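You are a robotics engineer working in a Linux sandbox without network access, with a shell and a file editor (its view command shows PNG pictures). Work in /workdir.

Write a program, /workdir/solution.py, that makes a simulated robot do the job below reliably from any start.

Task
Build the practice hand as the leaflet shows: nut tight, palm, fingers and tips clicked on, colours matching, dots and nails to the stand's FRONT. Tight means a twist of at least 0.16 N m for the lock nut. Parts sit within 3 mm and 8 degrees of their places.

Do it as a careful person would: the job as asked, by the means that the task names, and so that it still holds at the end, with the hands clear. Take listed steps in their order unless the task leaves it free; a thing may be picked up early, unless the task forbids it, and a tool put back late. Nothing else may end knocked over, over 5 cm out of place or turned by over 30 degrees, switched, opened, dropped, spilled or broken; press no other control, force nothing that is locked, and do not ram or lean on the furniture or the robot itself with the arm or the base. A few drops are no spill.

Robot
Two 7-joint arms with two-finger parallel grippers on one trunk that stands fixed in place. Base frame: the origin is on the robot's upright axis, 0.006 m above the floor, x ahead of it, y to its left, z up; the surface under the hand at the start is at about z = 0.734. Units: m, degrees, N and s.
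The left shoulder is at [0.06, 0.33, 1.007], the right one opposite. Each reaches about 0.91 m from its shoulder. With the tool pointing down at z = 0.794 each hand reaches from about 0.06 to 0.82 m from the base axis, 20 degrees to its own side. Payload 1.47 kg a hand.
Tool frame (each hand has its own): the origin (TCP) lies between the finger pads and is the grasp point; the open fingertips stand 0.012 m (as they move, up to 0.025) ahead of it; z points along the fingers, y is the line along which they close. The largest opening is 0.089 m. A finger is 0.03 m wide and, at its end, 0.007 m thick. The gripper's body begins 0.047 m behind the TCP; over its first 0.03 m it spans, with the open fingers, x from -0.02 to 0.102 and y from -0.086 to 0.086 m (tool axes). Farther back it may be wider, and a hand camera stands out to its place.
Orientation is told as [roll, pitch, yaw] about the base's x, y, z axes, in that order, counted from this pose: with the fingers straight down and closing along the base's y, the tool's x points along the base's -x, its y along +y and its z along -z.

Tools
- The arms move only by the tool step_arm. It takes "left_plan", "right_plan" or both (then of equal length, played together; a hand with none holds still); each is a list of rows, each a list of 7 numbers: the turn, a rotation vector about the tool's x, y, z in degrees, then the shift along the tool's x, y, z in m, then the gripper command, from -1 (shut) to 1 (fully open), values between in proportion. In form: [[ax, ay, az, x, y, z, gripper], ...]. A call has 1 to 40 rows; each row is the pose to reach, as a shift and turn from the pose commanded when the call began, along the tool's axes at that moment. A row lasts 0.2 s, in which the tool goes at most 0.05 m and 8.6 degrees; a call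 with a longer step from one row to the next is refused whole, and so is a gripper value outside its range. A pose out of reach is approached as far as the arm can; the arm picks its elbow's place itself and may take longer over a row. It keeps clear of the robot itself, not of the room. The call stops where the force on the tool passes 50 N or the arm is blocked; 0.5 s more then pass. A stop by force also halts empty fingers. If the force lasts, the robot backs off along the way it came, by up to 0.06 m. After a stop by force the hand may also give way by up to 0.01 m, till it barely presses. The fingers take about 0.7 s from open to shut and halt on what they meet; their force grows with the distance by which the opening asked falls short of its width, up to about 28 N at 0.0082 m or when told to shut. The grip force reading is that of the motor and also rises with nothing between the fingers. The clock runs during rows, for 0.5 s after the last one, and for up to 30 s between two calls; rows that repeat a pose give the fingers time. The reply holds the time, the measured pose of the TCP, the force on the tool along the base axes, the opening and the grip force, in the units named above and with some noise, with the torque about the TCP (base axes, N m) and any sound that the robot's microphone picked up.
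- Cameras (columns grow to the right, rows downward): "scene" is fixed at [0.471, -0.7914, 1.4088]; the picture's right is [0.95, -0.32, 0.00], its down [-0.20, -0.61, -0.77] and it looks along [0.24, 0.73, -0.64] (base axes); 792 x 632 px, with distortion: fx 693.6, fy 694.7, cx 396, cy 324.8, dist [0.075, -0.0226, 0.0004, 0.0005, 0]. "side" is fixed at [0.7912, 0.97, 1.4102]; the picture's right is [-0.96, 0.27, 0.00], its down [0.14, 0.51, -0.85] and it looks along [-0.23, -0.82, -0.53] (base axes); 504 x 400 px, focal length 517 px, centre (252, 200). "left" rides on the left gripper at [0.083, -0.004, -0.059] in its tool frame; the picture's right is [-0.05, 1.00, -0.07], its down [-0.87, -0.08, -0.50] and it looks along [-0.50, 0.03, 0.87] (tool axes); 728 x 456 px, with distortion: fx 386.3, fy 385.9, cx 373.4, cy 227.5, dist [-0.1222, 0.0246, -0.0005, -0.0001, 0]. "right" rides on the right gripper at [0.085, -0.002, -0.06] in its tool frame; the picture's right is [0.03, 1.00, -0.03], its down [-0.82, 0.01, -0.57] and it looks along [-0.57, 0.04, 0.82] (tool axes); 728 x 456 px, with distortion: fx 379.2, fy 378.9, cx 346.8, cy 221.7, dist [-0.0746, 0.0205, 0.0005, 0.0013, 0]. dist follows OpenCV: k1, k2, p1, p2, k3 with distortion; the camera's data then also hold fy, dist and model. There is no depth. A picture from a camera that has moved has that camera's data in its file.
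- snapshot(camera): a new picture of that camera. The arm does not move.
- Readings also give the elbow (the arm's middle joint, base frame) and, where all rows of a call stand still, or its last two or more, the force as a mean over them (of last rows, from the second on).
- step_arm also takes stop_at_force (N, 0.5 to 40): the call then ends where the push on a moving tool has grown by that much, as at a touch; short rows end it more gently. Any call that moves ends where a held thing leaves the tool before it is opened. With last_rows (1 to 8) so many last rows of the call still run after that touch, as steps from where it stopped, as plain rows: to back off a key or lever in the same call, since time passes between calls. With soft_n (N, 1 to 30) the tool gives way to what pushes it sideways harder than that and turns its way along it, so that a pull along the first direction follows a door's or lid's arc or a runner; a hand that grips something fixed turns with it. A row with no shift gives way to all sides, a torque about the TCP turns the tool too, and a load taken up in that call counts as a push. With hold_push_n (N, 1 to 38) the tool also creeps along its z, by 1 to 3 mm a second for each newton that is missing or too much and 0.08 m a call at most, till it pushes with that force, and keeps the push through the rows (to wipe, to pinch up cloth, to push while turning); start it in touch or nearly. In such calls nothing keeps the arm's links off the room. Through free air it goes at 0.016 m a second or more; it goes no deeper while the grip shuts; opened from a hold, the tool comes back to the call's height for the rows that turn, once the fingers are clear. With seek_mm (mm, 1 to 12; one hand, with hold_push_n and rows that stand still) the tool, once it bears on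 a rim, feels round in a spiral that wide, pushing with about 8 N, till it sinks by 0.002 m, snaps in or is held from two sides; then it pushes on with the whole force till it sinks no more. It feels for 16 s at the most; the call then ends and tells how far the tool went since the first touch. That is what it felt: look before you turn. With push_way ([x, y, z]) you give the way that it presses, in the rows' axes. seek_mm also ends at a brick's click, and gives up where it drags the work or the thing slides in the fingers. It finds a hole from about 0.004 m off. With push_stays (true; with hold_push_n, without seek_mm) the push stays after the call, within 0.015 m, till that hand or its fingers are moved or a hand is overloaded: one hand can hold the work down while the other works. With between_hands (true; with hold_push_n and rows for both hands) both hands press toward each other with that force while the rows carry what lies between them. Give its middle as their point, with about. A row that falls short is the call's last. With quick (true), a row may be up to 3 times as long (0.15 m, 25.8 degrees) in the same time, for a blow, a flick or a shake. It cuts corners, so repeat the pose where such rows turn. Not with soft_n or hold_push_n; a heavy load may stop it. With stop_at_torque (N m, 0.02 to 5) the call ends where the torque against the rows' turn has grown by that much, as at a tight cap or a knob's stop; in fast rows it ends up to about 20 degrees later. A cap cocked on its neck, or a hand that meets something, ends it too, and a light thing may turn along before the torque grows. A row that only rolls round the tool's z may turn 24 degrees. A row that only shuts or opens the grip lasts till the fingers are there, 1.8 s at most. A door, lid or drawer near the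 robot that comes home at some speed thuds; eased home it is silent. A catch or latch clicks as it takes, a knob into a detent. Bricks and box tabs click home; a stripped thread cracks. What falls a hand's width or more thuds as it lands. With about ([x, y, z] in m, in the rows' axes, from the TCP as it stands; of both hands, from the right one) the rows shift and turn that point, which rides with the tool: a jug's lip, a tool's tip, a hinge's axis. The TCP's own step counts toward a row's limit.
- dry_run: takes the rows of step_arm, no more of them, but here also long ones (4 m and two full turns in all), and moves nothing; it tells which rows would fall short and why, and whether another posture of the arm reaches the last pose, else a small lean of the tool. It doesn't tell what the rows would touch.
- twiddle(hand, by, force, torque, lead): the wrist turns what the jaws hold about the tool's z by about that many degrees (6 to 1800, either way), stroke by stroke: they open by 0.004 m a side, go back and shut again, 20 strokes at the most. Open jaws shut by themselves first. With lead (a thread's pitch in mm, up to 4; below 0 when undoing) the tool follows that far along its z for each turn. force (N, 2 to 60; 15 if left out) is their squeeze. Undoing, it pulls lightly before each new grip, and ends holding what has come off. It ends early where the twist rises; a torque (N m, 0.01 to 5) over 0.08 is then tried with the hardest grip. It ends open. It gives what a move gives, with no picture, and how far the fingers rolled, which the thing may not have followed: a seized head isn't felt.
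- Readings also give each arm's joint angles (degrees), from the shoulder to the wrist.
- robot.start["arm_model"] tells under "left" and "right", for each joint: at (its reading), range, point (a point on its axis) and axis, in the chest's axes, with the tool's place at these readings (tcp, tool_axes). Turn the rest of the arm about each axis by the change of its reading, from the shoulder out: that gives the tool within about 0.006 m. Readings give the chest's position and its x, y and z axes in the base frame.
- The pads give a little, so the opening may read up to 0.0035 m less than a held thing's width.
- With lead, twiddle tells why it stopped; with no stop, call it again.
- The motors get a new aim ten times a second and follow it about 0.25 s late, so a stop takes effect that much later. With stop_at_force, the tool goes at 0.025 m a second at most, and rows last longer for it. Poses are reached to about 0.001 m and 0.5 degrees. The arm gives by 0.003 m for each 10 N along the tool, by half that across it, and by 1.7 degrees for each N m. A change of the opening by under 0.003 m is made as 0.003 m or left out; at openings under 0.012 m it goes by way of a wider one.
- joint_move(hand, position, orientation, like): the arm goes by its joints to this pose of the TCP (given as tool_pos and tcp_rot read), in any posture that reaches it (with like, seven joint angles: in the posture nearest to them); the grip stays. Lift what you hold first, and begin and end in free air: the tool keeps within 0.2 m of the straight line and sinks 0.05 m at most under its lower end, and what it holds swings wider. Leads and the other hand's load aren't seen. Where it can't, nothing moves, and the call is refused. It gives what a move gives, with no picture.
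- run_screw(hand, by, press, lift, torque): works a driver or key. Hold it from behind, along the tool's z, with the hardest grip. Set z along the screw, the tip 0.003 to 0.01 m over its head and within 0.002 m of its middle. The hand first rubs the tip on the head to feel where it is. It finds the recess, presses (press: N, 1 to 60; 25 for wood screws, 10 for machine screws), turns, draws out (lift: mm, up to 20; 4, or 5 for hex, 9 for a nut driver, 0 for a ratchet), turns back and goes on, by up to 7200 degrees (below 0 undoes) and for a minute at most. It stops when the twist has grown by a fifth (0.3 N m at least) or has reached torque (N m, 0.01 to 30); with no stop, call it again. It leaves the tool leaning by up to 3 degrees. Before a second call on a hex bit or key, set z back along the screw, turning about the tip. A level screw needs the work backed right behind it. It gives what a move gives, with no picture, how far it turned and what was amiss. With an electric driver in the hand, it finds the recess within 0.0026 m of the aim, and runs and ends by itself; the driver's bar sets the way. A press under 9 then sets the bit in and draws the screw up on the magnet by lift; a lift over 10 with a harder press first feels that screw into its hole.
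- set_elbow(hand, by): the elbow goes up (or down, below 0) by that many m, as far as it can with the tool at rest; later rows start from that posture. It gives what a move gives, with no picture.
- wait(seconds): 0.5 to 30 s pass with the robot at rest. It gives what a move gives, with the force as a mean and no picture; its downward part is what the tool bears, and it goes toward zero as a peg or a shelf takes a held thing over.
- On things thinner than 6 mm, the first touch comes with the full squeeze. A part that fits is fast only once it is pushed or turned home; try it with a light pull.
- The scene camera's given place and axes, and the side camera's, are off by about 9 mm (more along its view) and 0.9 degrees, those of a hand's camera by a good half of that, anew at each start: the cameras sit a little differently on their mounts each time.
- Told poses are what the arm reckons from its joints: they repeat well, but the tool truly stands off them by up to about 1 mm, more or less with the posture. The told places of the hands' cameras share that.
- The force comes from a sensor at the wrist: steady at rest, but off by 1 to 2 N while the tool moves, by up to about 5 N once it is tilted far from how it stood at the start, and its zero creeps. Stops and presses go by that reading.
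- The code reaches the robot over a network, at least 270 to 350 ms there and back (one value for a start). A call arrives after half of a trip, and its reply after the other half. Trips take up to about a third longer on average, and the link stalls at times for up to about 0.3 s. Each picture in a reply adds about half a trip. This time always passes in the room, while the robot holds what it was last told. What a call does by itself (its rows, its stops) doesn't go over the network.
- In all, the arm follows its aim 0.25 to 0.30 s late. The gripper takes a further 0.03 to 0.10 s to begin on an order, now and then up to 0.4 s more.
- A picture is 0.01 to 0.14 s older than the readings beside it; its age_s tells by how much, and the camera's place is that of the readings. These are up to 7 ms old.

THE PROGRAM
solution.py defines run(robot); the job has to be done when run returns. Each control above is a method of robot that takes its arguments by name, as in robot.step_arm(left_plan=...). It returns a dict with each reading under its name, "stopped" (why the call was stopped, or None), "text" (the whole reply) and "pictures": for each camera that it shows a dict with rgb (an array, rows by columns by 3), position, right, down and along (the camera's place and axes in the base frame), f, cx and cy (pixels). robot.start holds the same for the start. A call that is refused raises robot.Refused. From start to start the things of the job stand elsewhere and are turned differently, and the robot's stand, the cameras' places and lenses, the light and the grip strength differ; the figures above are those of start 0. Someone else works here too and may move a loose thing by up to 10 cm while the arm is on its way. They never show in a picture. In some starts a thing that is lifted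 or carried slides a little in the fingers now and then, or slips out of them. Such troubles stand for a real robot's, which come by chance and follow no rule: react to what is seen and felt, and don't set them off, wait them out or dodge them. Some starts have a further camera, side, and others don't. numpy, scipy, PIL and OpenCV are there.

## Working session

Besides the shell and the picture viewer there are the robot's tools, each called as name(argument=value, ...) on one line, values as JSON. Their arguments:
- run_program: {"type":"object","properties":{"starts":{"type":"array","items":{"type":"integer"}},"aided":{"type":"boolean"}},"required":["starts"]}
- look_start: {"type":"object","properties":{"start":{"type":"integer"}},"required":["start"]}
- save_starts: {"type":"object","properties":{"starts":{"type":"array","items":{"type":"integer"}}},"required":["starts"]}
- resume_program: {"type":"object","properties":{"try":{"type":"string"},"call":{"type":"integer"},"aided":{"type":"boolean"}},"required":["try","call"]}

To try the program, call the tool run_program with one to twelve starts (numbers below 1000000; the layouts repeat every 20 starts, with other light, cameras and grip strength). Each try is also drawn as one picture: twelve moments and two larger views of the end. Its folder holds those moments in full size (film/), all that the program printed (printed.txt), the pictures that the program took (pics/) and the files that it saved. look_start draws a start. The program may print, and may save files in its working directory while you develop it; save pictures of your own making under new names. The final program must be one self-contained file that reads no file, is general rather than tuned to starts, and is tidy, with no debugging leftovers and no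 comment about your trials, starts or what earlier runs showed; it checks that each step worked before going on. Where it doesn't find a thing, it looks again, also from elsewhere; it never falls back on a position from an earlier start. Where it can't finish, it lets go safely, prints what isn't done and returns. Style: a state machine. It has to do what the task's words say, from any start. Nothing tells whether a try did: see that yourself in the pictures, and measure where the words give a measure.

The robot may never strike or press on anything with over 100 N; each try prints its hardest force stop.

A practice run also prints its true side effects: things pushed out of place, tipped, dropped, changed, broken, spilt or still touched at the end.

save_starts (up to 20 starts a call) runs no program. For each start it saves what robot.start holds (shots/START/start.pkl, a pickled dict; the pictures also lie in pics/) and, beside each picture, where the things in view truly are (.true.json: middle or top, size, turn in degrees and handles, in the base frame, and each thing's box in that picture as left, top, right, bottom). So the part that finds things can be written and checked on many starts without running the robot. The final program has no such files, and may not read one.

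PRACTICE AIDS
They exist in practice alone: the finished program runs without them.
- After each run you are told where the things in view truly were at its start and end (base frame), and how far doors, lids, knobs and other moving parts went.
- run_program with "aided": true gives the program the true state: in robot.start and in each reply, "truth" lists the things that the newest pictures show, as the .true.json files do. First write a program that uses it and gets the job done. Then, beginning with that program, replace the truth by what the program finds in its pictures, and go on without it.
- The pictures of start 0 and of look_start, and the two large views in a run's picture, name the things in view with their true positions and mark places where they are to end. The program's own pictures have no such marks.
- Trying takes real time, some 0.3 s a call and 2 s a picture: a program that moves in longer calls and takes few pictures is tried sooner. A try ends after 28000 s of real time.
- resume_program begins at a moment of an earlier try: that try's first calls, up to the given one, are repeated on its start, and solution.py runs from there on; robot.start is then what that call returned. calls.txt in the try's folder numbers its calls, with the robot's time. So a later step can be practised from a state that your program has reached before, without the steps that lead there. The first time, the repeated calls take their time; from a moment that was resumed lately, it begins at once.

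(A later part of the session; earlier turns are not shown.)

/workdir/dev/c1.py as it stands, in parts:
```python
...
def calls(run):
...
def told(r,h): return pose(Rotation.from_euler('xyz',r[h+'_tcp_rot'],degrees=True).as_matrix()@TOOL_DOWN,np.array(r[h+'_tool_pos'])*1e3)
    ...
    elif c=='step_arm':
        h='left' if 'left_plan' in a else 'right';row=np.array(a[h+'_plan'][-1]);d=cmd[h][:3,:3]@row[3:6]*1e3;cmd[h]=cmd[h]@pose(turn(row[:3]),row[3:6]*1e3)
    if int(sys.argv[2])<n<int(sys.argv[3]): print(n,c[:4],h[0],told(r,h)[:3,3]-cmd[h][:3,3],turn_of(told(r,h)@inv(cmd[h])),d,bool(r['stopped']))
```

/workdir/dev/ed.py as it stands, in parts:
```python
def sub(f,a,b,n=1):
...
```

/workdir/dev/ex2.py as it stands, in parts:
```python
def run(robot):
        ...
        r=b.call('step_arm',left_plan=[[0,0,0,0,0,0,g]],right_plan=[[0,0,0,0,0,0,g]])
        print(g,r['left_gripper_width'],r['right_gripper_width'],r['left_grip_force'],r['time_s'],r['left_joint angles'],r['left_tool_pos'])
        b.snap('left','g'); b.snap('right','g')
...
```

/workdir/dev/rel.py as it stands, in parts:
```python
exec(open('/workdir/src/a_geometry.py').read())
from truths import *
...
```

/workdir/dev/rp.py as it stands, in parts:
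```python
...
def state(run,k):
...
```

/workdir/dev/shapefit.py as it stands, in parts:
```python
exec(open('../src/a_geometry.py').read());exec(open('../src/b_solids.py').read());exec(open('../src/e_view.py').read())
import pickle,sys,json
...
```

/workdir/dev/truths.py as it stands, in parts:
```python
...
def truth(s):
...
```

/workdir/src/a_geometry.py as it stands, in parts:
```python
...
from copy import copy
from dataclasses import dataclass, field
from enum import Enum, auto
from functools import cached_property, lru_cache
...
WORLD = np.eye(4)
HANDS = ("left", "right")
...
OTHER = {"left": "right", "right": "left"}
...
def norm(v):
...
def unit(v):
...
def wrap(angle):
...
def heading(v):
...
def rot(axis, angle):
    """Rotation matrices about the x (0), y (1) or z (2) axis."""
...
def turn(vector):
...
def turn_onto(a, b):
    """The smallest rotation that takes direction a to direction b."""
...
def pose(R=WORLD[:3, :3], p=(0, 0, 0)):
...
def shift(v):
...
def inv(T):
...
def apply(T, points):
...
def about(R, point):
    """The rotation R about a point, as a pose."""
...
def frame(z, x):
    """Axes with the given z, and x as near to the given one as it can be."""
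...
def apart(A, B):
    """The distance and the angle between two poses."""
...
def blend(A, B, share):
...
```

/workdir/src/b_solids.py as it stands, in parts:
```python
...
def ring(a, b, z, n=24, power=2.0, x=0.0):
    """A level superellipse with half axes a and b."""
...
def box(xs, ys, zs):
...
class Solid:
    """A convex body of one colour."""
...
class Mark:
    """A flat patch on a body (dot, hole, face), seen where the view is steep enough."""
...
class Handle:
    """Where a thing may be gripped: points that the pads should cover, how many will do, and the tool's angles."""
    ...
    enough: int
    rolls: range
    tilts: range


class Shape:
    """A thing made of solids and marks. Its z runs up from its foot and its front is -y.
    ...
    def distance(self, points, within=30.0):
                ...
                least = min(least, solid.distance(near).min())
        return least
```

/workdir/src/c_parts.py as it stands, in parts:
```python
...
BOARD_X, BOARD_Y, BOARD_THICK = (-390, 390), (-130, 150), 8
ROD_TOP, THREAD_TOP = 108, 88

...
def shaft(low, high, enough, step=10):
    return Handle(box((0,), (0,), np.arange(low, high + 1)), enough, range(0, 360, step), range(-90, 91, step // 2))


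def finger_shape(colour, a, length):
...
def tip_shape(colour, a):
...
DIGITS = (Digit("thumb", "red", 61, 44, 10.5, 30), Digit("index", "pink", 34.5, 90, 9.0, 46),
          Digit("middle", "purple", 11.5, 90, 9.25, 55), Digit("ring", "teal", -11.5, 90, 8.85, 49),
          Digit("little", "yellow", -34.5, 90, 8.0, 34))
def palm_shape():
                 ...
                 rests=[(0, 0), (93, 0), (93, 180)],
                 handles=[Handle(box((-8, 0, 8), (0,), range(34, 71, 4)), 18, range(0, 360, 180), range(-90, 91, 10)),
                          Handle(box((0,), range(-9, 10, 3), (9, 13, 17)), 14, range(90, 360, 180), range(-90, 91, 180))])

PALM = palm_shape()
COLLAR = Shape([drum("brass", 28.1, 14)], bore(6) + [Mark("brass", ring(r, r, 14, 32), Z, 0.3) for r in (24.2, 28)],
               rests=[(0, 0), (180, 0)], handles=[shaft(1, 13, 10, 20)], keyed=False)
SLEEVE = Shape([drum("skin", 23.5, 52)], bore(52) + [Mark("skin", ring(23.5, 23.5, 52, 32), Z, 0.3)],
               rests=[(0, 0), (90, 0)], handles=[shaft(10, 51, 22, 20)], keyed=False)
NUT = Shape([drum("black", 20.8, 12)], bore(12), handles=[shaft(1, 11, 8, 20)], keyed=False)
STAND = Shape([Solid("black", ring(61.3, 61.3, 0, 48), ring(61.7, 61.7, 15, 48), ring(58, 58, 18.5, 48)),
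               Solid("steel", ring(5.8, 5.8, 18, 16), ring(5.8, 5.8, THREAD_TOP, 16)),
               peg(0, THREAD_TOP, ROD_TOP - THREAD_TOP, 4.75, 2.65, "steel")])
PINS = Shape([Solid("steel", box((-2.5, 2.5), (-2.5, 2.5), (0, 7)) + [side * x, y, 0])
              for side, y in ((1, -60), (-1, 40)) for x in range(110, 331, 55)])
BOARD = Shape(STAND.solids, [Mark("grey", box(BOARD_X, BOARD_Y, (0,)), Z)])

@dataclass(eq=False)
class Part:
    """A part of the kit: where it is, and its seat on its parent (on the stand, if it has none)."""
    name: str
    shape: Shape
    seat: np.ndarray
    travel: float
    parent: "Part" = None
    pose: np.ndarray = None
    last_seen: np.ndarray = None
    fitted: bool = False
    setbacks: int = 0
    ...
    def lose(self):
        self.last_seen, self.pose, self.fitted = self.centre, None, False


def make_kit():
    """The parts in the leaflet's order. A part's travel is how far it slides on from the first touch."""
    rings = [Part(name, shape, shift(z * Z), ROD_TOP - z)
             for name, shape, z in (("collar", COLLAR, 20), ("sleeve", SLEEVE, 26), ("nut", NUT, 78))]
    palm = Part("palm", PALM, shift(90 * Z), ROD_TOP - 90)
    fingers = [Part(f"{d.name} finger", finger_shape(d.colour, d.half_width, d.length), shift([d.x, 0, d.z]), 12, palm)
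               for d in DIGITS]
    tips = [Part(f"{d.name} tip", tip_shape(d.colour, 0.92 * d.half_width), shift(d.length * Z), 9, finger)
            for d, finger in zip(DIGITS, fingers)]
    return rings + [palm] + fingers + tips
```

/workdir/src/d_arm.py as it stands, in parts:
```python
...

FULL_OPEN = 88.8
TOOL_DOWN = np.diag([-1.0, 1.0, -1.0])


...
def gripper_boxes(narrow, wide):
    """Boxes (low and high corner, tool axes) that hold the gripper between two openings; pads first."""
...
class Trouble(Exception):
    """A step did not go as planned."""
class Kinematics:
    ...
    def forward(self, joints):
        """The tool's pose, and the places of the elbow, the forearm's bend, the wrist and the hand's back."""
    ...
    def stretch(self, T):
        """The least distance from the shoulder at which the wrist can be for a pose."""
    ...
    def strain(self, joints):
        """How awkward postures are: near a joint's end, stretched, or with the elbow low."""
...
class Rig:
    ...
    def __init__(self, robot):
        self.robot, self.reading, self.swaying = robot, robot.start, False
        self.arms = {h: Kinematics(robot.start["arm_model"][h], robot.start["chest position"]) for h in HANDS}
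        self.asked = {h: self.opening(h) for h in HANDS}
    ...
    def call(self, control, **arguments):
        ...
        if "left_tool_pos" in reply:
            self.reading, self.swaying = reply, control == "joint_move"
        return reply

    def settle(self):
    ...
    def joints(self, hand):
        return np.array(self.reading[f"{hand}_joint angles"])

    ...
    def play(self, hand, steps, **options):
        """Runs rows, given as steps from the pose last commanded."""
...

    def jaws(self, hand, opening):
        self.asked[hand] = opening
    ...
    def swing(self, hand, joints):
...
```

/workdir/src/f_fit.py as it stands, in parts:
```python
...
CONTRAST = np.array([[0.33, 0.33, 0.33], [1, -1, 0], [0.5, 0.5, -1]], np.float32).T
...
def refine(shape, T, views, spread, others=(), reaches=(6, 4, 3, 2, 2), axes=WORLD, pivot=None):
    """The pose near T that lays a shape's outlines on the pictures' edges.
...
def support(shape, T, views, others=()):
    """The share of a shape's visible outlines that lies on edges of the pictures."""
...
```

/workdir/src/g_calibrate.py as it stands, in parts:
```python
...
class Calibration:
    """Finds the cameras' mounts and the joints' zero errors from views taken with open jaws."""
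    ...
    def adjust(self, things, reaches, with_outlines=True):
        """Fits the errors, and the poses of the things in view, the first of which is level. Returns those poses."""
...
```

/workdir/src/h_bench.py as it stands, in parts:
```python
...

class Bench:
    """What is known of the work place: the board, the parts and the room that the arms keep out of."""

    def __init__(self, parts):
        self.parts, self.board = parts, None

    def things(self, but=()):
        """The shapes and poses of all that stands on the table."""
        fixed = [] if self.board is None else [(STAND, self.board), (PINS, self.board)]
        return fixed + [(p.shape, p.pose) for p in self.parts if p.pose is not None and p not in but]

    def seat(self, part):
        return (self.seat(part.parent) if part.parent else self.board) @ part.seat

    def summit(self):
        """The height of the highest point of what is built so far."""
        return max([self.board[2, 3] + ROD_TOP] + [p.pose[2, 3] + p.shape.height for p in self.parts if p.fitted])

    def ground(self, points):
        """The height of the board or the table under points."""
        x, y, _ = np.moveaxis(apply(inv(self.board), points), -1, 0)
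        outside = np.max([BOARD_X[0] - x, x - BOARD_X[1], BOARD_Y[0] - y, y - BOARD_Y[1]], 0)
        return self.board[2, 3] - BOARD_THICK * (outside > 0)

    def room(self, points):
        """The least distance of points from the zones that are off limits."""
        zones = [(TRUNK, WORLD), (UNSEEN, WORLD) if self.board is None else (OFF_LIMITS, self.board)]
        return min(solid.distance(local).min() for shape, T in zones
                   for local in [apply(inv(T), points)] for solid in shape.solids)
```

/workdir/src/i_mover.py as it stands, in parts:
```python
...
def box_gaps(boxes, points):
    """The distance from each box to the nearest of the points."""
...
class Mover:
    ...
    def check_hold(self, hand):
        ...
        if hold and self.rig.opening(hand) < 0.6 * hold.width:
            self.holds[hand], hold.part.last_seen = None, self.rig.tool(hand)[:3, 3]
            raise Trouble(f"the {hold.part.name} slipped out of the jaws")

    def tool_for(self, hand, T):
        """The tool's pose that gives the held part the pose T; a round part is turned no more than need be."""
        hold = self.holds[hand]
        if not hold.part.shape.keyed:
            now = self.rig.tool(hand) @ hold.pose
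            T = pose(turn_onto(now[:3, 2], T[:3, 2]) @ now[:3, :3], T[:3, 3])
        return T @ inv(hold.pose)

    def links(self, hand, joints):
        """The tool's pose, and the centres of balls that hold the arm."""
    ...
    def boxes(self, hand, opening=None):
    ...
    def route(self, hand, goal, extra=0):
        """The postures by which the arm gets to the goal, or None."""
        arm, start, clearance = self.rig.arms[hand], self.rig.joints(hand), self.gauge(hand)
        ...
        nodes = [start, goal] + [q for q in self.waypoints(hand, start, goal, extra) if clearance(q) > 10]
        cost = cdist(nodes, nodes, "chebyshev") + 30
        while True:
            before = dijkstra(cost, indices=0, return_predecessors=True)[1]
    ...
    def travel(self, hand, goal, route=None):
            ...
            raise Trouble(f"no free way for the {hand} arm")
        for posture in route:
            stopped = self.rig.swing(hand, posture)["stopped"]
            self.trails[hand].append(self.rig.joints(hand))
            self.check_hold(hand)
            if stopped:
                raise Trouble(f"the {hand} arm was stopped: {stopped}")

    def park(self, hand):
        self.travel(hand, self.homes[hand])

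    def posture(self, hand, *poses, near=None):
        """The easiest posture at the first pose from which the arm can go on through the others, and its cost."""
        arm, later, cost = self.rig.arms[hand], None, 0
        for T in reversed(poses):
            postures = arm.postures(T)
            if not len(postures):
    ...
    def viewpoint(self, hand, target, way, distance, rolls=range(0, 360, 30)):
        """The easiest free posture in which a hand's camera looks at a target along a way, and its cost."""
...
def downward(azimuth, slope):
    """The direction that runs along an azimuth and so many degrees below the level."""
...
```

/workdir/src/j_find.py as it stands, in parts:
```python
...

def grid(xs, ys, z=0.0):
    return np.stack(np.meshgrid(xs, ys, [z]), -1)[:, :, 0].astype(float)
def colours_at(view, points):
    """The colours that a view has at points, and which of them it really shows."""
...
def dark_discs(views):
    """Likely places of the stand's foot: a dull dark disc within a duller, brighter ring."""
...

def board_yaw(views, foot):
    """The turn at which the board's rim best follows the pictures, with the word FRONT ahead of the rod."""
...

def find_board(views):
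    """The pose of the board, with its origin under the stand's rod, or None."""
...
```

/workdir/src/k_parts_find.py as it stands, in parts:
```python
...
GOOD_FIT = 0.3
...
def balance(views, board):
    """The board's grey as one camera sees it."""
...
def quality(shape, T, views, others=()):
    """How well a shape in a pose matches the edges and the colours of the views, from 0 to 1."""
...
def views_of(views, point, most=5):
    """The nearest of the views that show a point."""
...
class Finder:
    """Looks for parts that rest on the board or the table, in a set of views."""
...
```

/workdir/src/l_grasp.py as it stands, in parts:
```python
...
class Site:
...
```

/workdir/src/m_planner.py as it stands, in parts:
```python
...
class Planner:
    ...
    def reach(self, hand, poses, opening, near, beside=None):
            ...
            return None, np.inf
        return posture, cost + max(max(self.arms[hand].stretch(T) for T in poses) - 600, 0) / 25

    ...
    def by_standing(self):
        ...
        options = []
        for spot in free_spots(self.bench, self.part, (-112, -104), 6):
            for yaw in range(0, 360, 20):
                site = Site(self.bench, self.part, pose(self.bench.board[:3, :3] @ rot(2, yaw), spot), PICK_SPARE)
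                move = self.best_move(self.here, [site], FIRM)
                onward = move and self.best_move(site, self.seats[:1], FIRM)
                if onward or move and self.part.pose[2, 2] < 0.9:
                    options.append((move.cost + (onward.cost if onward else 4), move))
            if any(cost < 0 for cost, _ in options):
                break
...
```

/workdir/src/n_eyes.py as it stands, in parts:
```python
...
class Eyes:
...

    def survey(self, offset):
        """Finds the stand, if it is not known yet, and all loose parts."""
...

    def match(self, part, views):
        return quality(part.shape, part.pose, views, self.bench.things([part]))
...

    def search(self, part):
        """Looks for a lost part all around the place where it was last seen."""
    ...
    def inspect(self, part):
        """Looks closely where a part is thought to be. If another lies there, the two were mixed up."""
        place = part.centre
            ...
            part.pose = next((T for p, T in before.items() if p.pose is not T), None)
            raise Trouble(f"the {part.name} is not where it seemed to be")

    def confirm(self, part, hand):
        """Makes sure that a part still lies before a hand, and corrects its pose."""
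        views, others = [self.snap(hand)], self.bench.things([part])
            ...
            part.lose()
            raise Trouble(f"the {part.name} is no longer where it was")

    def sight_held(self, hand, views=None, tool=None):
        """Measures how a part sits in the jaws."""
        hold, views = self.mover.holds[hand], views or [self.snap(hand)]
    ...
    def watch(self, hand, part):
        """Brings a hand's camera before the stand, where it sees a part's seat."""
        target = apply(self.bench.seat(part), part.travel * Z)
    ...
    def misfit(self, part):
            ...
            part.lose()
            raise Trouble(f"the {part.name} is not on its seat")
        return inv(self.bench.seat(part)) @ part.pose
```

```bash
cd /workdir; for s in 2 3 7; do grep '^stroke' runs/010_start$s/log.txt | awk '{printf "%s/%s ", $4,$5}'; echo; done; grep -n -A14 '^stroke 13' runs/010_start3/log.txt | cut -c1-190; grep -n -B1 -A7 "^aim" runs/010_start2/log.txt | sed -n 52,84p | cut -c1-200
```

```text
-0.01/-0.01 -0.02/0.04 0.0/0.02 0.0/0.0 0.0/0.0 -0.01/0.02 -0.01/0.01 -0.01/0.02 -0.02/-0.01 -0.01/0.04 -0.01/0.01 -0.01/-0.0 -0.01/-0.01 -0.02/-0.02 -0.01/-0.29 -0.02/-0.1 -0.01/-0.17 
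0.02/-0.03 0.02/-0.01 0.02/-0.03 0.01/-0.03 -0.0/-0.0 0.02/-0.01 0.01/-0.06 0.01/-0.02 0.02/-0.05 0.01/0.01 0.01/-0.03 -0.0/-0.03 0.01/-0.03 -0.01/-0.04 0.01/-0.22 0.01/-0.4 0.01/-0.19 
-0.04/-0.03 -0.04/-0.01 -0.05/-0.03 -0.07/-0.03 -0.03/0.01 -0.05/-0.04 -0.06/-0.0 -0.06/-0.04 -0.03/-0.04 -0.05/0.01 -0.02/-0.01 -0.05/-0.05 -0.08/-0.06 -0.05/-0.0 -0.05/0.0 -0.07/-0.01 -0.07/0.01 -0.07/-0.0 -0.05/-0.0 -0.07/-0.03 -0.04/-0.02 -0.05/-0.01 -0.08/0.01 -0.06/-0.03 -0.07/-0.27 -0.06/-0.61 -0.05/-0.65 
253:stroke 13 150 -0.01 -0.04
254-  222 t473 step_ l [693.4  59.4 848.2] F [ 0.3  0.2 -0.6] Tz-0.03 w49.5  
255-  223 t478 step_ l [695.5  64.2 849.3] F [ 0.3  0.2 -0.3] Tz0.01 w49.5  
256-  224 t479 step_ l [695.   64.6 848.9] F [ 0.4  0.2 -0.7] Tz-0.01 w42.0  
257-  225 t484 step_ l [693.4  58.6 848.3] F [ 3.  -0.6 -0.4] Tz-0.23 w41.1 {'stop_at_torque': 0.3} {'stopped': 'row 20: the torque grew by the amount asked', 'stopped in row 20 (left hand)'
258-stroke 14 150 0.01 -0.22
259-  226 t486 step_ l [693.3  59.8 848.1] F [ 0.6  0.4 -0.5] Tz-0.04 w50.4  
260-  227 t490 step_ l [695.8  66.4 848.9] F [ 0.6  0.3 -1. ] Tz0.01 w50.4  
261-  228 snap left
262-[693.6  62.5 825.6] tilt 0.0 yaw -86.1 | err [ 0.6  0.5 -0.4] true tilt 0 yaw 11.0
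263-  229 t493 step_ l [695.4  64.9 848.9] F [ 0.1 -2.2  0.2] Tz0.09 w41.1  
264-  230 t494 step_ l [697.1  65.8 848.8] F [ 1.2 -0.3 -0.5] Tz-0.39 w40.0 {'stop_at_torque': 0.3} {'stopped': 'row 3: the torque grew by the amount asked', 'stopped in row 3 (left hand)': 
265-stroke 15 150 0.01 -0.4
266-  231 t496 step_ l [697.2  65.8 848.8] F [ 0.3  0.2 -0.6] Tz0.01 w49.9  
267-  232 t497 step_ l [695.5  65.5 849. ] F [ 0.4  0.1 -0.8] Tz0.01 w49.9  
321:aim (0s) [672.6 204.8 902.4] move [ -0.3  -0.2 -20.6] turn [0.3 0.4 0. ]
322-  277 t562 step_ l [673.  204.6 922.7] F [ 0.5  0.8 -0.2] Tz-0.07 w30.8 {'stop_at_force': 5.0} 
323-  278 t567 step_ l [672.7 204.5 905.8] F [0.8 0.9 1.8] Tz-0.10 w30.8 {'stop_at_force': 5.0} {'stopped': 'row 21: touch', 'stopped in row 21 (left hand)': "the force on the tool changed by as much 
324-  279 t570 step_ l [672.9 205.1 904.2] F [-12.    5.6  34.1] Tz-0.11 w30.8 {'hold_push_n': 36.0} {'heard': 'snap'}
325-  280 snap right
326-release left
327-  281 t573 step_ l [672.8 205.1 904.3] F [0.5 0.8 0.8] Tz-0.07 w38.0  
328-  282 t576 step_ l [665.  278.  925.4] F [0.6 0.6 0.7] Tz-0.08 w38.0  
--
385-sight_held (0s) q0.18 [680.  131.9 919.5] tilt 1.1 yaw -84.4 | err [ 0.  -0.1  0.5] true tilt 0 yaw -87.0 inhand [10.5  0.3 32.2]
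386:aim (0s) [680.1 129.7 917.8] move [  0.1   0.1 -16. ] turn [ 0.9  0.6 -0.2]
387-  331 t660 step_ l [680.3 129.4 933.1] F [0.4 0.2 1. ] Tz-0.01 w19.8 {'stop_at_force': 5.0} 
388-  332 snap left
389-  333 snap right
390-sight_held (0s) q0.18 [680.  131.7 918.6] tilt 1.1 yaw -85.2 | err [-0.  -0.3  0.6] true tilt 1 yaw -87.0 inhand [10.6 -0.1 32.4]
391:aim (0s) [680.2 129.9 918.6] move [ -0.    0.5 -14.5] turn [-0.9 -0.7  0.5]
392-  334 t662 step_ l [680.1 129.5 932.6] F [0.3 0.6 0.6] Tz-0.01 w19.8 {'stop_at_force': 5.0} 
393-  335 t667 step_ l [680.2 130.  919.3] F [0.  1.  1.8] Tz0.00 w19.8 {'stop_at_force': 5.0} {'stopped': 'row 17: touch', 'stopped in row 17 (left hand)': "the force on the tool changed by as much a
394-  336 t670 step_ l [681.6 125.  916.9] F [-12.5  -0.7  35.6] Tz0.19 w19.8 {'hold_push_n': 36.0} {'heard': 'snap'}
395-  337 snap right
396-release left
397-  338 t673 step_ l [681.  128.9 917.3] F [0.3 0.8 0.8] Tz-0.01 w27.0  
398-  339 t675 step_ l [679.5 142.7 936.5] F [0.2 0.7 0.6] Tz-0.01 w27.0  
--
449-sight_held (0s) q0.40 [677.5 158.8 974.3] tilt 0.1 yaw -83.6 | err [ 0.5 -0.2  0.3] true tilt 1 yaw -82.0 inhand [36.2  0.2 34.8]
450:aim (0s) [674.8 151.  978. ] move [ -1.8  -0.2 -18.4] turn [-0.1  0.1 -1. ]
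451-  385 t759 step_ r [675.  150.9 993.6] F [ 2.1  0.6 -0.7] Tz0.24 w16.3 {'stop_at_force': 5.0} 
452-  386 snap right
453-  387 snap left
454-sight_held (0s) q0.38 [676.1 158.7 971.5] tilt 0.2 yaw -83.8 | err [0.1 0.7 1.5] true tilt 1 yaw -83.0 inhand [35.9  0.2 35.2]
455:aim (0s) [674.7 151.3 978.4] move [ -0.2   0.4 -15.2] turn [-0.2  0.1 -0.8]
456-  388 t761 step_ r [673.9 151.8 993.2] F [ 1.6  0.6 -0.3] Tz0.16 w16.3 {'stop_at_force': 5.0} 
457-  389 t763 step_ r [676.4 150.7 985.4] F [ 5.   1.9 -2. ] Tz0.20 w16.3 {'stop_at_force': 5.0} {'stopped': 'row 9: touch', 'stopped in row 9 (right hand)': "the force on the tool changed by as much
```

```bash
cd /workdir/dev; cat > q1.py <<'EOF'
from c1 import *
np.set_printoptions(precision=1)
eyes,K,T=state('10_2',560);m=eyes.mover;arm=m.rig.arms['left']
C={n:(a,r) for n,c,a,r in calls('10_2')}
for n in (558,559,561,562):
    r=C[n][1];q=np.array(r['left_joint angles']);P,own=m.links('left',q);B=m.boxes('left')
    loc=apply(inv(P),own[:10])
    print(n,q,told(r,'left')[:3,3],P[:3,2],P[:3,0],r['text'][-70:].replace('\n',' '),box_gaps(B,loc).round(),[round(box_gaps(B,l[None]).min()) for l in loc])
print(np.array(C[561][0]['left_plan'])[-1]*1e3)
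for n in (499,520,524,1036):
  a,r=C[n];h=a['hand']
  for q in (np.array(a['like']),np.array(r[h+'_joint angles'])):
    P,own=m.links(h,q);loc=apply(inv(P),own[:10]);print(n,h,q,P[:3,3],[round(box_gaps(gripper_boxes(30,30),l[None]).min()) for l in loc],own[4])
EOF
OMP_NUM_THREADS=1 timeout 300 python q1.py | head -60
python - <<'EOF'
from truths import truth
import collections
c=collections.defaultdict(list)
for n in range(20):
    try: T=truth(n)
    except Exception: continue
    for k,t in T.items():
        if k in('wrist collar','wrist sleeve','lock nut','practice palm'): c[k].append((n,t['tilt'],round(t['centre'][0]*1e3),round(t['centre'][1]*1e3)))
for k,v in c.items(): print(k,[x for x in v if x[1]>5 or 'palm' in k],len(v))
EOF
```

```text
558 [  92.2   59.   -54.1  139.4 -105.7   47.7 -167.4] [541.7 264.5 808.4] [0.9 0.4 0. ] [ 0. -0.  1.] s: [[1.0, 0.0, 0.0], [0.0, 1.0, 0.0], [0.0, 0.0, 1.0]] stops so far: 1 [321. 323. 322. 325. 291. 294. 296. 299. 261. 266. 250. 170. 256. 201. 207. 346.] [352, 350, 364, 392, 428, 367, 306, 261, 215, 170]
559 [  92.    59.   -54.   139.3 -105.9   47.7 -167.3] [542.4 264.7 808. ] [ 0.9  0.4 -0. ] [ 0. -0.  1.] s: [[1.0, 0.0, 0.0], [0.0, 1.0, 0.0], [0.0, 0.0, 1.0]] stops so far: 1 [321. 323. 322. 325. 291. 294. 296. 299. 261. 266. 250. 170. 256. 201. 207. 346.] [353, 351, 364, 392, 428, 367, 306, 261, 215, 170]
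561 [  95.3   65.3  -57.2  135.6  -92.    39.8 -175.1] [543.6 262.  800.9] [ 0.9  0.5 -0. ] [0. 0. 1.] s: [[1.0, 0.0, 0.0], [0.0, 1.0, 0.0], [0.0, 0.0, 1.0]] stops so far: 1 [327. 327. 328. 329. 296. 297. 301. 302. 266. 268. 256. 173. 258. 205. 215. 351.] [366, 360, 368, 391, 426, 369, 312, 266, 219, 173]
562 [ 108.    52.2  -76.9  146.2 -114.2   37.7 -171.8] [542.1 263.9 907. ] [ 0.9  0.4 -0. ] [0. 0. 1.] s: [[1.0, 0.0, 0.0], [0.0, 1.0, 0.0], [0.0, 0.0, 1.0]] stops so far: 1 [328. 329. 328. 330. 297. 299. 302. 303. 266. 269. 256. 173. 257. 207. 216. 352.] [319, 325, 348, 384, 429, 370, 312, 265, 219, 173]
[14092.6  -527.4  -626.2   -36.1     6.1     1.1 -1000. ]
499 left [-56.6 -63.4  50.8 150.1  -2.3   2.4 -34.7] [ 512.9  350.2 1205.5] [337, 337, 354, 384, 425, 364, 306, 260, 213, 167] [ -42.2  101.4 1167.9]
499 left [-54.  -60.3  45.6 149.  -25.    3.8 -17.2] [ 513.   350.5 1204.7] [338, 338, 354, 384, 425, 366, 308, 262, 215, 170] [ -48.8  116.9 1184. ]
520 right [-54.1 -52.1  90.5 143.2  52.6 -52.6 -45.1] [ 489.6  -82.9 1205.2] [354, 330, 321, 327, 338, 276, 218, 185, 157, 128] [ -33.1 -111.4 1186.4]
520 right [-61.7 -26.1 105.5 139.1  52.3 -71.6 -65.7] [ 490.5  -82.5 1204.8] [355, 317, 294, 288, 292, 228, 167, 136, 116, 101] [  37.4 -181.2 1263.9]
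524 right [-61.7 -26.1 105.5 139.1  52.3 -71.6 -65.7] [ 490.5  -82.5 1204.8] [355, 317, 294, 288, 292, 228, 167, 136, 116, 101] [  37.4 -181.2 1263.9]
524 right [ -24.2  -46.    58.5  141.1 -125.9   40.5  108.4] [ 490.5  -82.  1205.2] [355, 352, 363, 389, 422, 360, 299, 253, 207, 162] [ -96.6 -210.4 1230.2]
1036 right [-80.4 -41.4 113.2 130.5  68.2 -76.5 -50.5] [ 511.3 -155.2 1204.8] [349, 311, 287, 273, 267, 207, 152, 122, 105, 94] [  72.8 -115.6 1213.2]
1036 right [ -24.7  -25.8   64.   142.7 -118.2   78.   109. ] [ 511.4 -156.5 1206.1] [349, 341, 349, 370, 395, 331, 270, 225, 182, 140] [ -17.5 -242.3 1280.8]
wrist collar [(0, 11, 560, 197), (3, 9, 523, 268), (5, 11, 535, 234), (7, 10, 555, 314), (16, 10, 580, 204)] 20
wrist sleeve [(0, 10, 517, -298), (10, 10, 529, -137), (11, 11, 685, -352)] 20
lock nut [] 20
practice palm [(0, 0, 743, -163), (1, 95, 726, -55), (2, 0, 750, 26), (3, 0, 765, -107), (4, 96, 704, -140), (5, 0, 766, -38), (6, 95, 741, -81), (7, 91, 790, -147), (8, 95, 713, -32), (9, 0, 773, -11), (10, 95, 766, -149), (11, 0, 745, -114), (12, 90, 730, -87), (13, 0, 750, -36), (14, 0, 763, -12), (15, 96, 739, -15), (16, 0, 804, -33), (17, 91, 737, -12), (18, 0, 763, -80), (19, 95, 754, -40)] 20
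```

```bash
cd /workdir && cp -r src src_bak1 && cd dev && python - <<'EOF'
from ed import sub
sub('src/a_geometry.py','from enum import Enum, auto','from enum import Enum, IntEnum, auto')
sub('src/a_geometry.py','from dataclasses import dataclass, field','from dataclasses import dataclass')
sub('src/b_solids.py','''    rolls: range
    tilts: range''','''    rolls: np.ndarray
    tilts: np.ndarray''')
sub('src/b_solids.py','''        return least

''','''        return least


def joined(things):
    """One shape made of several, each given with its pose."""
    return Shape([Solid(s.colour, apply(T, s.corners)) for shape, T in things for s in shape.solids],
                 [Mark(m.colour, apply(T, m.corners), T[:3, :3] @ m.normal, m.steep)
                  for shape, T in things for m in shape.marks if shape.keyed and m.colour != "hole"])

''')
sub('src/c_parts.py','enough, range(0, 360, step), range(-90, 91, step // 2))','enough, np.r_[0:360:step], np.r_[-130:131:step // 2])')
sub('src/c_parts.py','''18, range(0, 360, 180), range(-90, 91, 10)),
                          Handle(box((0,), range(-9, 10, 3), (9, 13, 17)), 14, range(90, 360, 180), range(-90, 91, 180))])''',
'''18, np.r_[0, 180], np.r_[-90:91:10]),
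                          Handle(box((0,), range(-9, 10, 3), (9, 13, 17)), 14, np.r_[60:121:10, 240:301:10], np.r_[-140:141:5])])''')
sub('src/c_parts.py','''@dataclass(eq=False)
class Part:''','''class Stage(IntEnum):
    LOOSE = auto()
    MOUNTED = auto()
    FAST = auto()
    CHECKED = auto()


@dataclass(eq=False)
class Part:''')
sub('src/c_parts.py','''    """A part of the kit: where it is, and its seat on its parent (on the stand, if it has none)."""''',
'''    """A part of the kit: where it is, and its seat on its parent (on the stand, if it has none).

    It meets its peg or rod at travel above the seat, and slides on freely to less than proud above it.
    """''')
sub('src/c_parts.py','''    travel: float
''','''    travel: float
    proud: float
''')
sub('src/c_parts.py','    fitted: bool = False','    stage: Stage = Stage.LOOSE')
sub('src/c_parts.py','self.last_seen, self.pose, self.fitted = self.centre, None, False','self.last_seen, self.pose, self.stage = self.centre, None, Stage.LOOSE')
s=open('/workdir/src/c_parts.py').read();s=s[:s.index('def make_kit')]+'''def make_kit():
    """The parts in the leaflet's order."""
    on_rod = [Part(name, shape, shift(z * Z), ROD_TOP - z, proud) for name, shape, z, proud in (
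        ("collar", COLLAR, 20, 5), ("sleeve", SLEEVE, 26, 4), ("nut", NUT, 78, 16), ("palm", PALM, 92.2, 9))]
    fingers = [Part(f"{d.name} finger", finger_shape(d.colour, d.half_width, d.length), shift([d.x, 0, d.z]), 12, 7.5, on_rod[-1])
               for d in DIGITS]
    tips = [Part(f"{d.name} tip", tip_shape(d.colour, 0.92 * d.half_width), shift(d.length * Z), 9, 5.5, finger)
            for d, finger in zip(DIGITS, fingers)]
    return on_rod + fingers + tips


''';open('/workdir/src/c_parts.py','w').write(s)

# rig
sub('src/d_arm.py','''        self.robot, self.reading, self.swaying = robot, robot.start, False
''','''        self.robot, self.reading, self.swaying, self.clicks = robot, robot.start, False, 0
''')
sub('src/d_arm.py','''            self.reading, self.swaying = reply, control == "joint_move"
''','''            self.reading, self.swaying = reply, control == "joint_move"
        self.clicks += any(sound in str(reply.get("heard")) for sound in ("snap", "click"))
''')
sub('src/d_arm.py','''    def jaws(self, hand, opening):''','''    def lean(self, hand, force, point):
        """Adds a force to what the tool exerts at a point, by aiming as much farther as the arm gives."""
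        tool = self.tool(hand)
        force, lever = force @ tool[:3, :3], apply(inv(tool), point) / 1e3
        step = pose(turn(TWIST_GIVE * np.cross(lever, force)), GIVE * force)
        return self.play(hand, [blend(WORLD, step, share) for share in (0.33, 0.67, 1, 1, 1)])

    def jaws(self, hand, opening):''')
sub('src/d_arm.py','''FULL_OPEN = 88.8
''','''FULL_OPEN = 88.8
GIVE, TWIST_GIVE = np.array([0.15, 0.15, 0.3]), 1.7  # mm for each N, degrees for each N m
''')

# bench
s=open('/workdir/src/h_bench.py').read();a=s.index('class Bench');b=s.index('    def room')
s=s[:a]+'''class Bench:
    """What is known of the work place: the board, the stand, the parts and the room that the arms keep out of."""

    def __init__(self, parts):
        self.parts, self.board, self.stand, self.surveyed = parts, None, None, False

    def loose(self):
        """The shapes and poses of the parts that lie about."""
        return [(p.shape, p.pose) for p in self.parts if p.pose is not None and p.stage is Stage.LOOSE]

    def things(self, but=()):
        """The shapes and poses of all that stands on the table."""
        fixed = [] if self.board is None else [(STAND, self.stand), (PINS, self.board)]
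        return fixed + [(p.shape, p.pose) for p in self.parts if p.pose is not None and p not in but]

    def built(self):
        """The stand with the parts that are known to sit on it, as one shape."""
        return joined([(STAND, WORLD)] + [(p.shape, inv(self.stand) @ p.pose) for p in self.parts if p.stage is Stage.CHECKED])

    def move_stand(self, T):
        for part in self.parts:
            if part.stage >= Stage.MOUNTED:
                part.pose = T @ inv(self.stand) @ part.pose
        self.stand = T

    def seat(self, part):
        return (part.parent.pose if part.parent else self.stand) @ part.seat

    def summit(self):
        """The height of the highest point of what is built so far."""
        return max([self.stand[2, 3] + ROD_TOP] + [p.pose[2, 3] + p.shape.height for p in self.parts if p.stage >= Stage.MOUNTED])

    def ground(self, points):
        """The height of the stand's foot, the board or the table under points."""
        x, y, _ = np.moveaxis(apply(inv(self.board), points), -1, 0)
        outside = np.max([BOARD_X[0] - x, x - BOARD_X[1], BOARD_Y[0] - y, y - BOARD_Y[1]], 0)
        on_foot = norm(points[..., :2] - self.stand[:2, 3]) < FOOT_RADIUS - 2
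        return self.board[2, 3] - BOARD_THICK * (outside > 0) + FOOT_TOP * on_foot

'''+s[b:];open('/workdir/src/h_bench.py','w').write(s)
sub('src/c_parts.py','ROD_TOP, THREAD_TOP = 108, 88','ROD_TOP, THREAD_TOP, FOOT_TOP, FOOT_RADIUS, PITCH = 108, 88, 18.5, 61.5, 2.0')
sub('src/c_parts.py','Solid("black", ring(61.3, 61.3, 0, 48), ring(61.7, 61.7, 15, 48), ring(58, 58, 18.5, 48))','Solid("black", *[ring(r, r, z, 48) for r, z in ((FOOT_RADIUS, 0), (FOOT_RADIUS, 15), (58, FOOT_TOP))])')

# mover
sub('src/i_mover.py','''            self.holds[hand], hold.part.last_seen = None, self.rig.tool(hand)[:3, 3]
''','''            self.holds[hand], hold.part.last_seen = None, self.rig.tool(hand)[:3, 3]
            self.rig.jaws(hand, hold.width)
''')
sub('src/i_mover.py','''    def tool_for(self, hand, T):
        """The tool's pose that gives the held part the pose T; a round part is turned no more than need be."""
        hold = self.holds[hand]
        if not hold.part.shape.keyed:
            now = self.rig.tool(hand) @ hold.pose
            T = pose(turn_onto(now[:3, 2], T[:3, 2]) @ now[:3, :3], T[:3, 3])
        return T @ inv(hold.pose)''','''    def held_pose(self, hand):
        return self.rig.tool(hand) @ self.holds[hand].pose

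    def tool_for(self, hand, T, any_yaw):
        """The tool's pose that gives the held part the pose T; with any_yaw it is turned no more than need be."""
        if any_yaw:
            now = self.held_pose(hand)[:3, :3]
            T = pose(turn_onto(now @ T[2, :3], Z) @ now, T[:3, 3])
        return T @ inv(self.holds[hand].pose)''')
sub('src/i_mover.py','''        cost = cdist(nodes, nodes, "chebyshev") + 30
''','''        _, depth, height = apply(WORLD if self.bench.board is None else inv(self.bench.board), arm.forward(np.array(nodes))[0][:, :3, 3]).T
        peril = bool(self.holds[hand]) * (height / 5 + np.maximum(BOARD_Y[0] + 30 - depth, 0))
        cost = cdist(nodes, nodes, "chebyshev") + 20 + 30 * arm.strain(np.array(nodes)) + peril
''')
sub('src/i_mover.py','''        """The postures by which the arm gets to the goal, or None."""''','''        """The postures by which the arm gets to the goal, or None. A part is best carried low over the board."""''')
sub('src/i_mover.py','''        for posture in route:
            stopped = self.rig.swing(hand, posture)["stopped"]
            self.trails[hand].append(self.rig.joints(hand))
            self.check_hold(hand)
            if stopped:
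                raise Trouble(f"the {hand} arm was stopped: {stopped}")
''','''        for posture in route:
            self.sweep_to(hand, posture)
            self.trails[hand].append(self.rig.joints(hand))

    def sweep_to(self, hand, goal):
        """Swings straight to a posture, in stretches so short that the robot takes no way of its own."""
        start = self.rig.joints(hand)
        tools = self.rig.arms[hand].forward(np.linspace(start, goal, 9))[0]
        turned = sum(apart(A, B)[1] for A, B in itertools.pairwise(tools))
        for posture in np.linspace(start, goal, int(max(abs(goal - start).max() / 40, turned / 50)) + 2)[1:]:
            stopped = self.rig.swing(hand, posture)["stopped"]
            self.check_hold(hand)
            if stopped:
                raise Trouble(f"the {hand} arm was stopped: {stopped}")
''')

# stand finder
s=open('/workdir/src/j_find.py').read();a=s.index('def board_yaw');b=s.index('def find_board')
s=s[:a]+'''def lettering(views, foot):
    """For each of the YAWS of the stand, how much the views show of the word FRONT where it would then be."""
    word = np.zeros(len(YAWS))
    for view in views:
        colours, shown = colours_at(view, foot + box(range(-18, 19), (-48, -45, -42), (FOOT_TOP,)) @ rot(2, -YAWS))
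        word += abs(np.diff(colours[..., 1].reshape(len(YAWS), -1, 3), axis=1)).mean((1, 2)) * shown.all(1)
    return word


def board_yaw(views, foot):
    """The turn at which the board's rim best follows the pictures, with the word FRONT ahead of the rod."""
    xs, ys = np.arange(-360, 361, 30), np.arange(-110, 131, 30)
    rim = np.array([np.r_[box(xs, np.add(BOARD_Y, (-d, d)), (0,)), box(np.add(BOARD_X, (-d, d)), ys, (0,))] for d in (-9, 9)])
    merit, word = np.zeros(len(YAWS)), lettering(views, foot)
    for view in views:
        colours, shown = colours_at(view, foot + np.einsum("aij,bkj->abki", rot(2, YAWS), rim))
        merit += (np.minimum(norm((colours[:, 0] - colours[:, 1]) @ CONTRAST), 0.3) * shown.all(1)).sum(1)
    return YAWS[np.argmax(merit * (word >= np.roll(word, len(YAWS) // 2)))]


'''+s[b:]+'''def find_stand(views, built, last):
    """The pose of the stand, with what is built on it, after it has left its last pose; or None."""
    for foot in dark_discs(views):
        T = refine(STAND, pose(last[:3, :3], [*foot[:2], last[2, 3]]), views, (0, 0, 0, 9, 9, 0), reaches=(12, 8, 5, 3))
        yaw = YAWS[ndimage.gaussian_filter1d(lettering(views, T[:3, 3]), 12, mode="wrap").argmax()]
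        if abs(wrap(yaw - heading(last[:3, 0]))) > 4:
            T = pose(rot(2, yaw), T[:3, 3])
        fits = [refine(built, T @ pose(rot(2, turned)), views, (0, 0, 3, 2, 2, 0), reaches=(6, 3, 2))
                for turned in ((0, -12, 12, -24, 24) if built.marks else (0,))]
        merit, T = max(((support(built, T, views), T) for T in fits), key=itemgetter(0))
        if merit > 0.3:
            return T
    return None


'''
s=s.replace('''def grid(xs''','''YAWS = np.arange(-180, 180, 0.5)


def grid(xs''')
open('/workdir/src/j_find.py','w').write(s)

# planner
sub('src/m_planner.py','''        return posture, cost + max(max(self.arms[hand].stretch(T) for T in poses) - 600, 0) / 25''','''        crouch = max(self.bench.board[2, 3] + 150 - balls[:, 2].min(), 0) / 30
        return posture, cost + crouch + max(max(self.arms[hand].stretch(T) for T in poses) - 590, 0) / 20''')
sub('src/m_planner.py','''        for spot in free_spots(self.bench, self.part, (-112, -104), 6):
            for yaw in range(0, 360, 20):
                site = Site(self.bench, self.part, pose(self.bench.board[:3, :3] @ rot(2, yaw), spot), PICK_SPARE)
                move = self.best_move(self.here, [site], FIRM)
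                onward = move and self.best_move(site, self.seats[:1], FIRM)
                if onward or move and self.part.pose[2, 2] < 0.9:
                    options.append((move.cost + (onward.cost if onward else 4), move))
            if any(cost < 0 for cost, _ in options):''','''        for spot in (*free_spots(self.bench, self.part, range(-70, 41, 10), 3), *free_spots(self.bench, self.part, (-108, -100), 5)):
            for yaw in range(-180, 180, 20):
                site = Site(self.bench, self.part, pose(self.bench.board[:3, :3] @ rot(2, yaw), spot), PICK_SPARE)
                move = self.best_move(self.here, [site], LIGHT)
                onward = move and self.best_move(site, self.seats[:1], FIRM)
                if onward or move and self.part.pose[2, 2] < 0.9:
                    options.append((move.cost + (onward.cost if onward else 4) + (yaw / 180) ** 2, move))
            if any(cost < 0 for cost, _ in options):''')
EOF
cat > /tmp/eyes_tail.py <<'EOF'
    def search(self, part):
        """Looks for a lost part where it was last seen: on its seat, if that is near, and all around."""
        place, seat = part.last_seen.copy(), self.bench.seat(part)
        if norm(place[:2] - seat[:2, 3]) < 60:
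            fit, T = self.on_seat(part, self.close_views(apply(seat, part.shape.middle), 220))
            if fit > GOOD_FIT:
                part.pose, part.stage = T, Stage.MOUNTED
                return
        place[2] = self.bench.ground(place)
        Finder(self.bench, self.close_views(place, 320)).find([part])
        part.last_seen = None

    def inspect(self, part):
        """Looks closely where a part is thought to be. If another lies there, the two were mixed up."""
        place = part.centre
        views = self.close_views(place, 160 + part.shape.radius)
        before = {p: p.pose for p in self.bench.parts if p is not part and part.parent and p.parent and p.stage is Stage.LOOSE}
        place[2] = self.bench.ground(place)
        part.lose()
        Finder(self.bench, views).assign([part, *before], [place])
        if part.pose is None:
            part.pose = next((T for p, T in before.items() if p.pose is not T), None)
            raise Trouble(f"the {part.name} is not where it seemed to be")

    def confirm(self, part, hand):
        """Makes sure that a part still lies before a hand, and corrects its pose."""
        views, others = [self.snap(hand)], self.bench.things([part])
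        upright = part.pose[2, 2] > 0.9
        part.pose = refine(part.shape, part.pose, views, (0.5, 0.5, 4, 1, 1, 0.4) if upright else (4, 0.7, 3, 1, 1, 0.4), others,
                           (8, 5, 3, 2), pose(frame(Z, X if upright else part.pose[:3, 2])))
        if self.match(part, views) < 0.2:
            part.lose()
            raise Trouble(f"the {part.name} is no longer where it was")

    def held(self):
        """The shapes and poses of what the hands hold."""
        return [(hold.part.shape, self.mover.held_pose(hand)) for hand, hold in self.mover.holds.items() if hold]

    def sight_held(self, hand, views=None, tool=None):
        """Measures how a part sits in the jaws."""
        hold, views = self.mover.holds[hand], views or [self.snap(hand)]
        tool, shape, others = self.rig.tool(hand) if tool is None else tool, hold.part.shape, self.bench.things()
        T = tool @ hold.pose
        axes = pose(frame(T[:3, 2], tool[:3, 1]))
        spread = (2, 1, 6 * shape.keyed, 0.3, 1.2, 1.2) if len(views) == 1 else (3, 2, 6 * shape.keyed, 1, 2, 2)
        rolls = (0, -20, 20) if shape is PALM or shape.keyed and len(views) > 1 else (0,)
        fits = [refine(shape, T @ pose(rot(2, roll)), views, spread, others, (7, 5, 3, 2), axes) for roll in rolls]
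        fits.append(refine(shape, T, views, spread, others, (20, 14, 9, 5, 3, 2), axes))
        merits = np.array([quality(shape, fit, views, others) for fit in fits])
        merits[1:] *= 0.9
        hold.pose = inv(tool) @ fits[merits.argmax()]
        return merits.max()

    def watch(self, hand, part):
        """Brings a hand's camera before the stand, where it sees a part's seat."""
        target = apply(self.bench.seat(part), part.travel * Z)
        front = heading(self.bench.stand[:3, 1])
        busy = self.rig.tool(OTHER[hand])
        own = target - apply(busy, self.cameras.mounts[OTHER[hand]][:3, 3])
        ways = [downward(front + azimuth, slope) for azimuth in range(-60, 61, 20) for slope in (12, 25)]
        ways.sort(key=lambda way: abs(way @ unit(own)) + 0.3 * SIDE[hand] * way[1] + 0.01 * abs(heading(way) - front))
        return self.visit(hand, (self.mover.viewpoint(hand, target, way, distance, (-30, 0, 30, 180))
                                 for distance in (215, 260) for way in ways))

    def track(self, views, part):
        """Corrects the stand's pose, which may shift as a part is put on."""
        built, others = self.bench.built(), self.bench.loose() + (self.held() or [(part.shape, self.bench.seat(part))])
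        spread = (0, 0, 3 if built.marks else 0.3, 2, 2, 0)
        for reaches in ((6, 4, 2), (24, 16, 10, 6, 4, 2)):
            T = refine(built, self.bench.stand, views, spread, others, reaches)
            if support(built, T, views, others) > 0.3:
                return self.bench.move_stand(T)
        self.bench.surveyed = False
        raise Trouble("the stand is not where it was")

    def anchor(self, view, part):
        """Shifts a view's camera so that it shows the peg for a part just where that is thought to be."""
        shape, T = (part.parent.shape, part.parent.pose) if part.parent else (STAND, self.bench.stand)
        others = [thing for thing in self.bench.things() if thing[0] is not shape] + self.held()
        top = apply(part.seat, part.travel * Z)
        seen = refine(shape, T, [view], (0.7, 0.7, 0, 0.7, 0.7, 0.5), others, (6, 4, 3, 2), pivot=top)
        view.pose = shift(apply(T, top) - apply(seen, top)) @ view.pose

    def aim(self, hands):
        """The tool's pose that puts the part in the first hand on its seat, as the hands' cameras see the two."""
        hand, part = hands[0], self.mover.holds[hands[0]].part
        views = [self.snap(h) for h in hands]
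        if len(views) > 1:
            self.track(views, part)
        for view in views:
            self.anchor(view, part)
        tool = views[0].pose @ inv(self.cameras.mounts[hand])
        self.sight_held(hand, views, tool)
        return self.rig.tool(hand) @ inv(tool) @ self.mover.tool_for(hand, self.bench.seat(part), not part.shape.keyed)

    def on_seat(self, part, views):
        """How well some views show a part on or just over its seat, and in which pose."""
        self.track(views, part)
        for view in views:
            self.anchor(view, part)
        seat, others = self.bench.seat(part), self.bench.things([part])
        fits = [refine(part.shape, seat @ shift(height * Z), views, (2, 2, 4 * part.shape.keyed, 1, 1, 2), others, (7, 5, 3, 2))
                for height in (0, 0.7 * part.proud)]
        return max(((quality(part.shape, T, views, others), T) for T in fits), key=itemgetter(0))

    def review(self, part, hands=()):
        """How far a part stands off its seat, seen from where some hands are or else from close by."""
        fit, T = self.on_seat(part, [self.snap(hand) for hand in hands]) if len(hands) > 1 else (0, None)
        if fit < GOOD_FIT:
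            fit, T = self.on_seat(part, self.close_views(part.centre, 220))
        if fit < 0.6 * GOOD_FIT:
            part.lose()
            raise Trouble(f"the {part.name} is not on its seat")
        part.pose = T
        return apart(self.bench.seat(part), T)


EOF
python - <<'EOF'
import sys;sys.path.insert(0,'/workdir/dev')
from ed import sub
s=open('/workdir/src/n_eyes.py').read();s=s[:s.index('    def search(self')]+open('/tmp/eyes_tail.py').read()
a=s.index('    def survey');b=s.index('    def match')
s=s[:a]+'''    def first_survey(self, views):
        """Finds the board, the stand and the parts, and by them where the cameras truly sit."""
        calibration, board = Calibration(self.cameras, views), find_board(views)
        if board is None:
            raise Trouble("the board is not to be seen")
        board, = calibration.adjust([(BOARD, board)], (6, 4, 3, 2))
        self.bench.board = self.bench.stand = board
        for hand in HANDS:
            self.cameras.greys[hand][:] = balance([view for view in views if view.hand == hand], board)
        Finder(self.bench, views).find(self.bench.parts)
        sure = [part for part in self.bench.parts if part.pose is not None and self.match(part, views_of(views, part.centre)) > 0.5]
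        board, *poses = calibration.adjust([(BOARD, board)] + [(part.shape, part.pose) for part in sure], (3, 2))
        self.bench.board = self.bench.stand = board
        for part, T in zip(sure, poses):
            part.pose = T

    def survey(self, offset):
        """Looks the whole table over for the stand and all loose parts."""
        views = self.sweep(offset)
        if self.bench.board is None:
            return self.first_survey(views)
        if not self.bench.surveyed:
            stand = find_stand(views, self.bench.built(), self.bench.stand)
            if stand is None:
                raise Trouble("the stand is not to be seen")
            self.bench.move_stand(stand)
        loose = [part for part in self.bench.parts if part.stage is Stage.LOOSE]
        for part in loose:
            part.pose = None
        Finder(self.bench, views).find(loose)

'''+s[b:]
open('/workdir/src/n_eyes.py','w').write(s)
EOF
```

```text
(no output)
```

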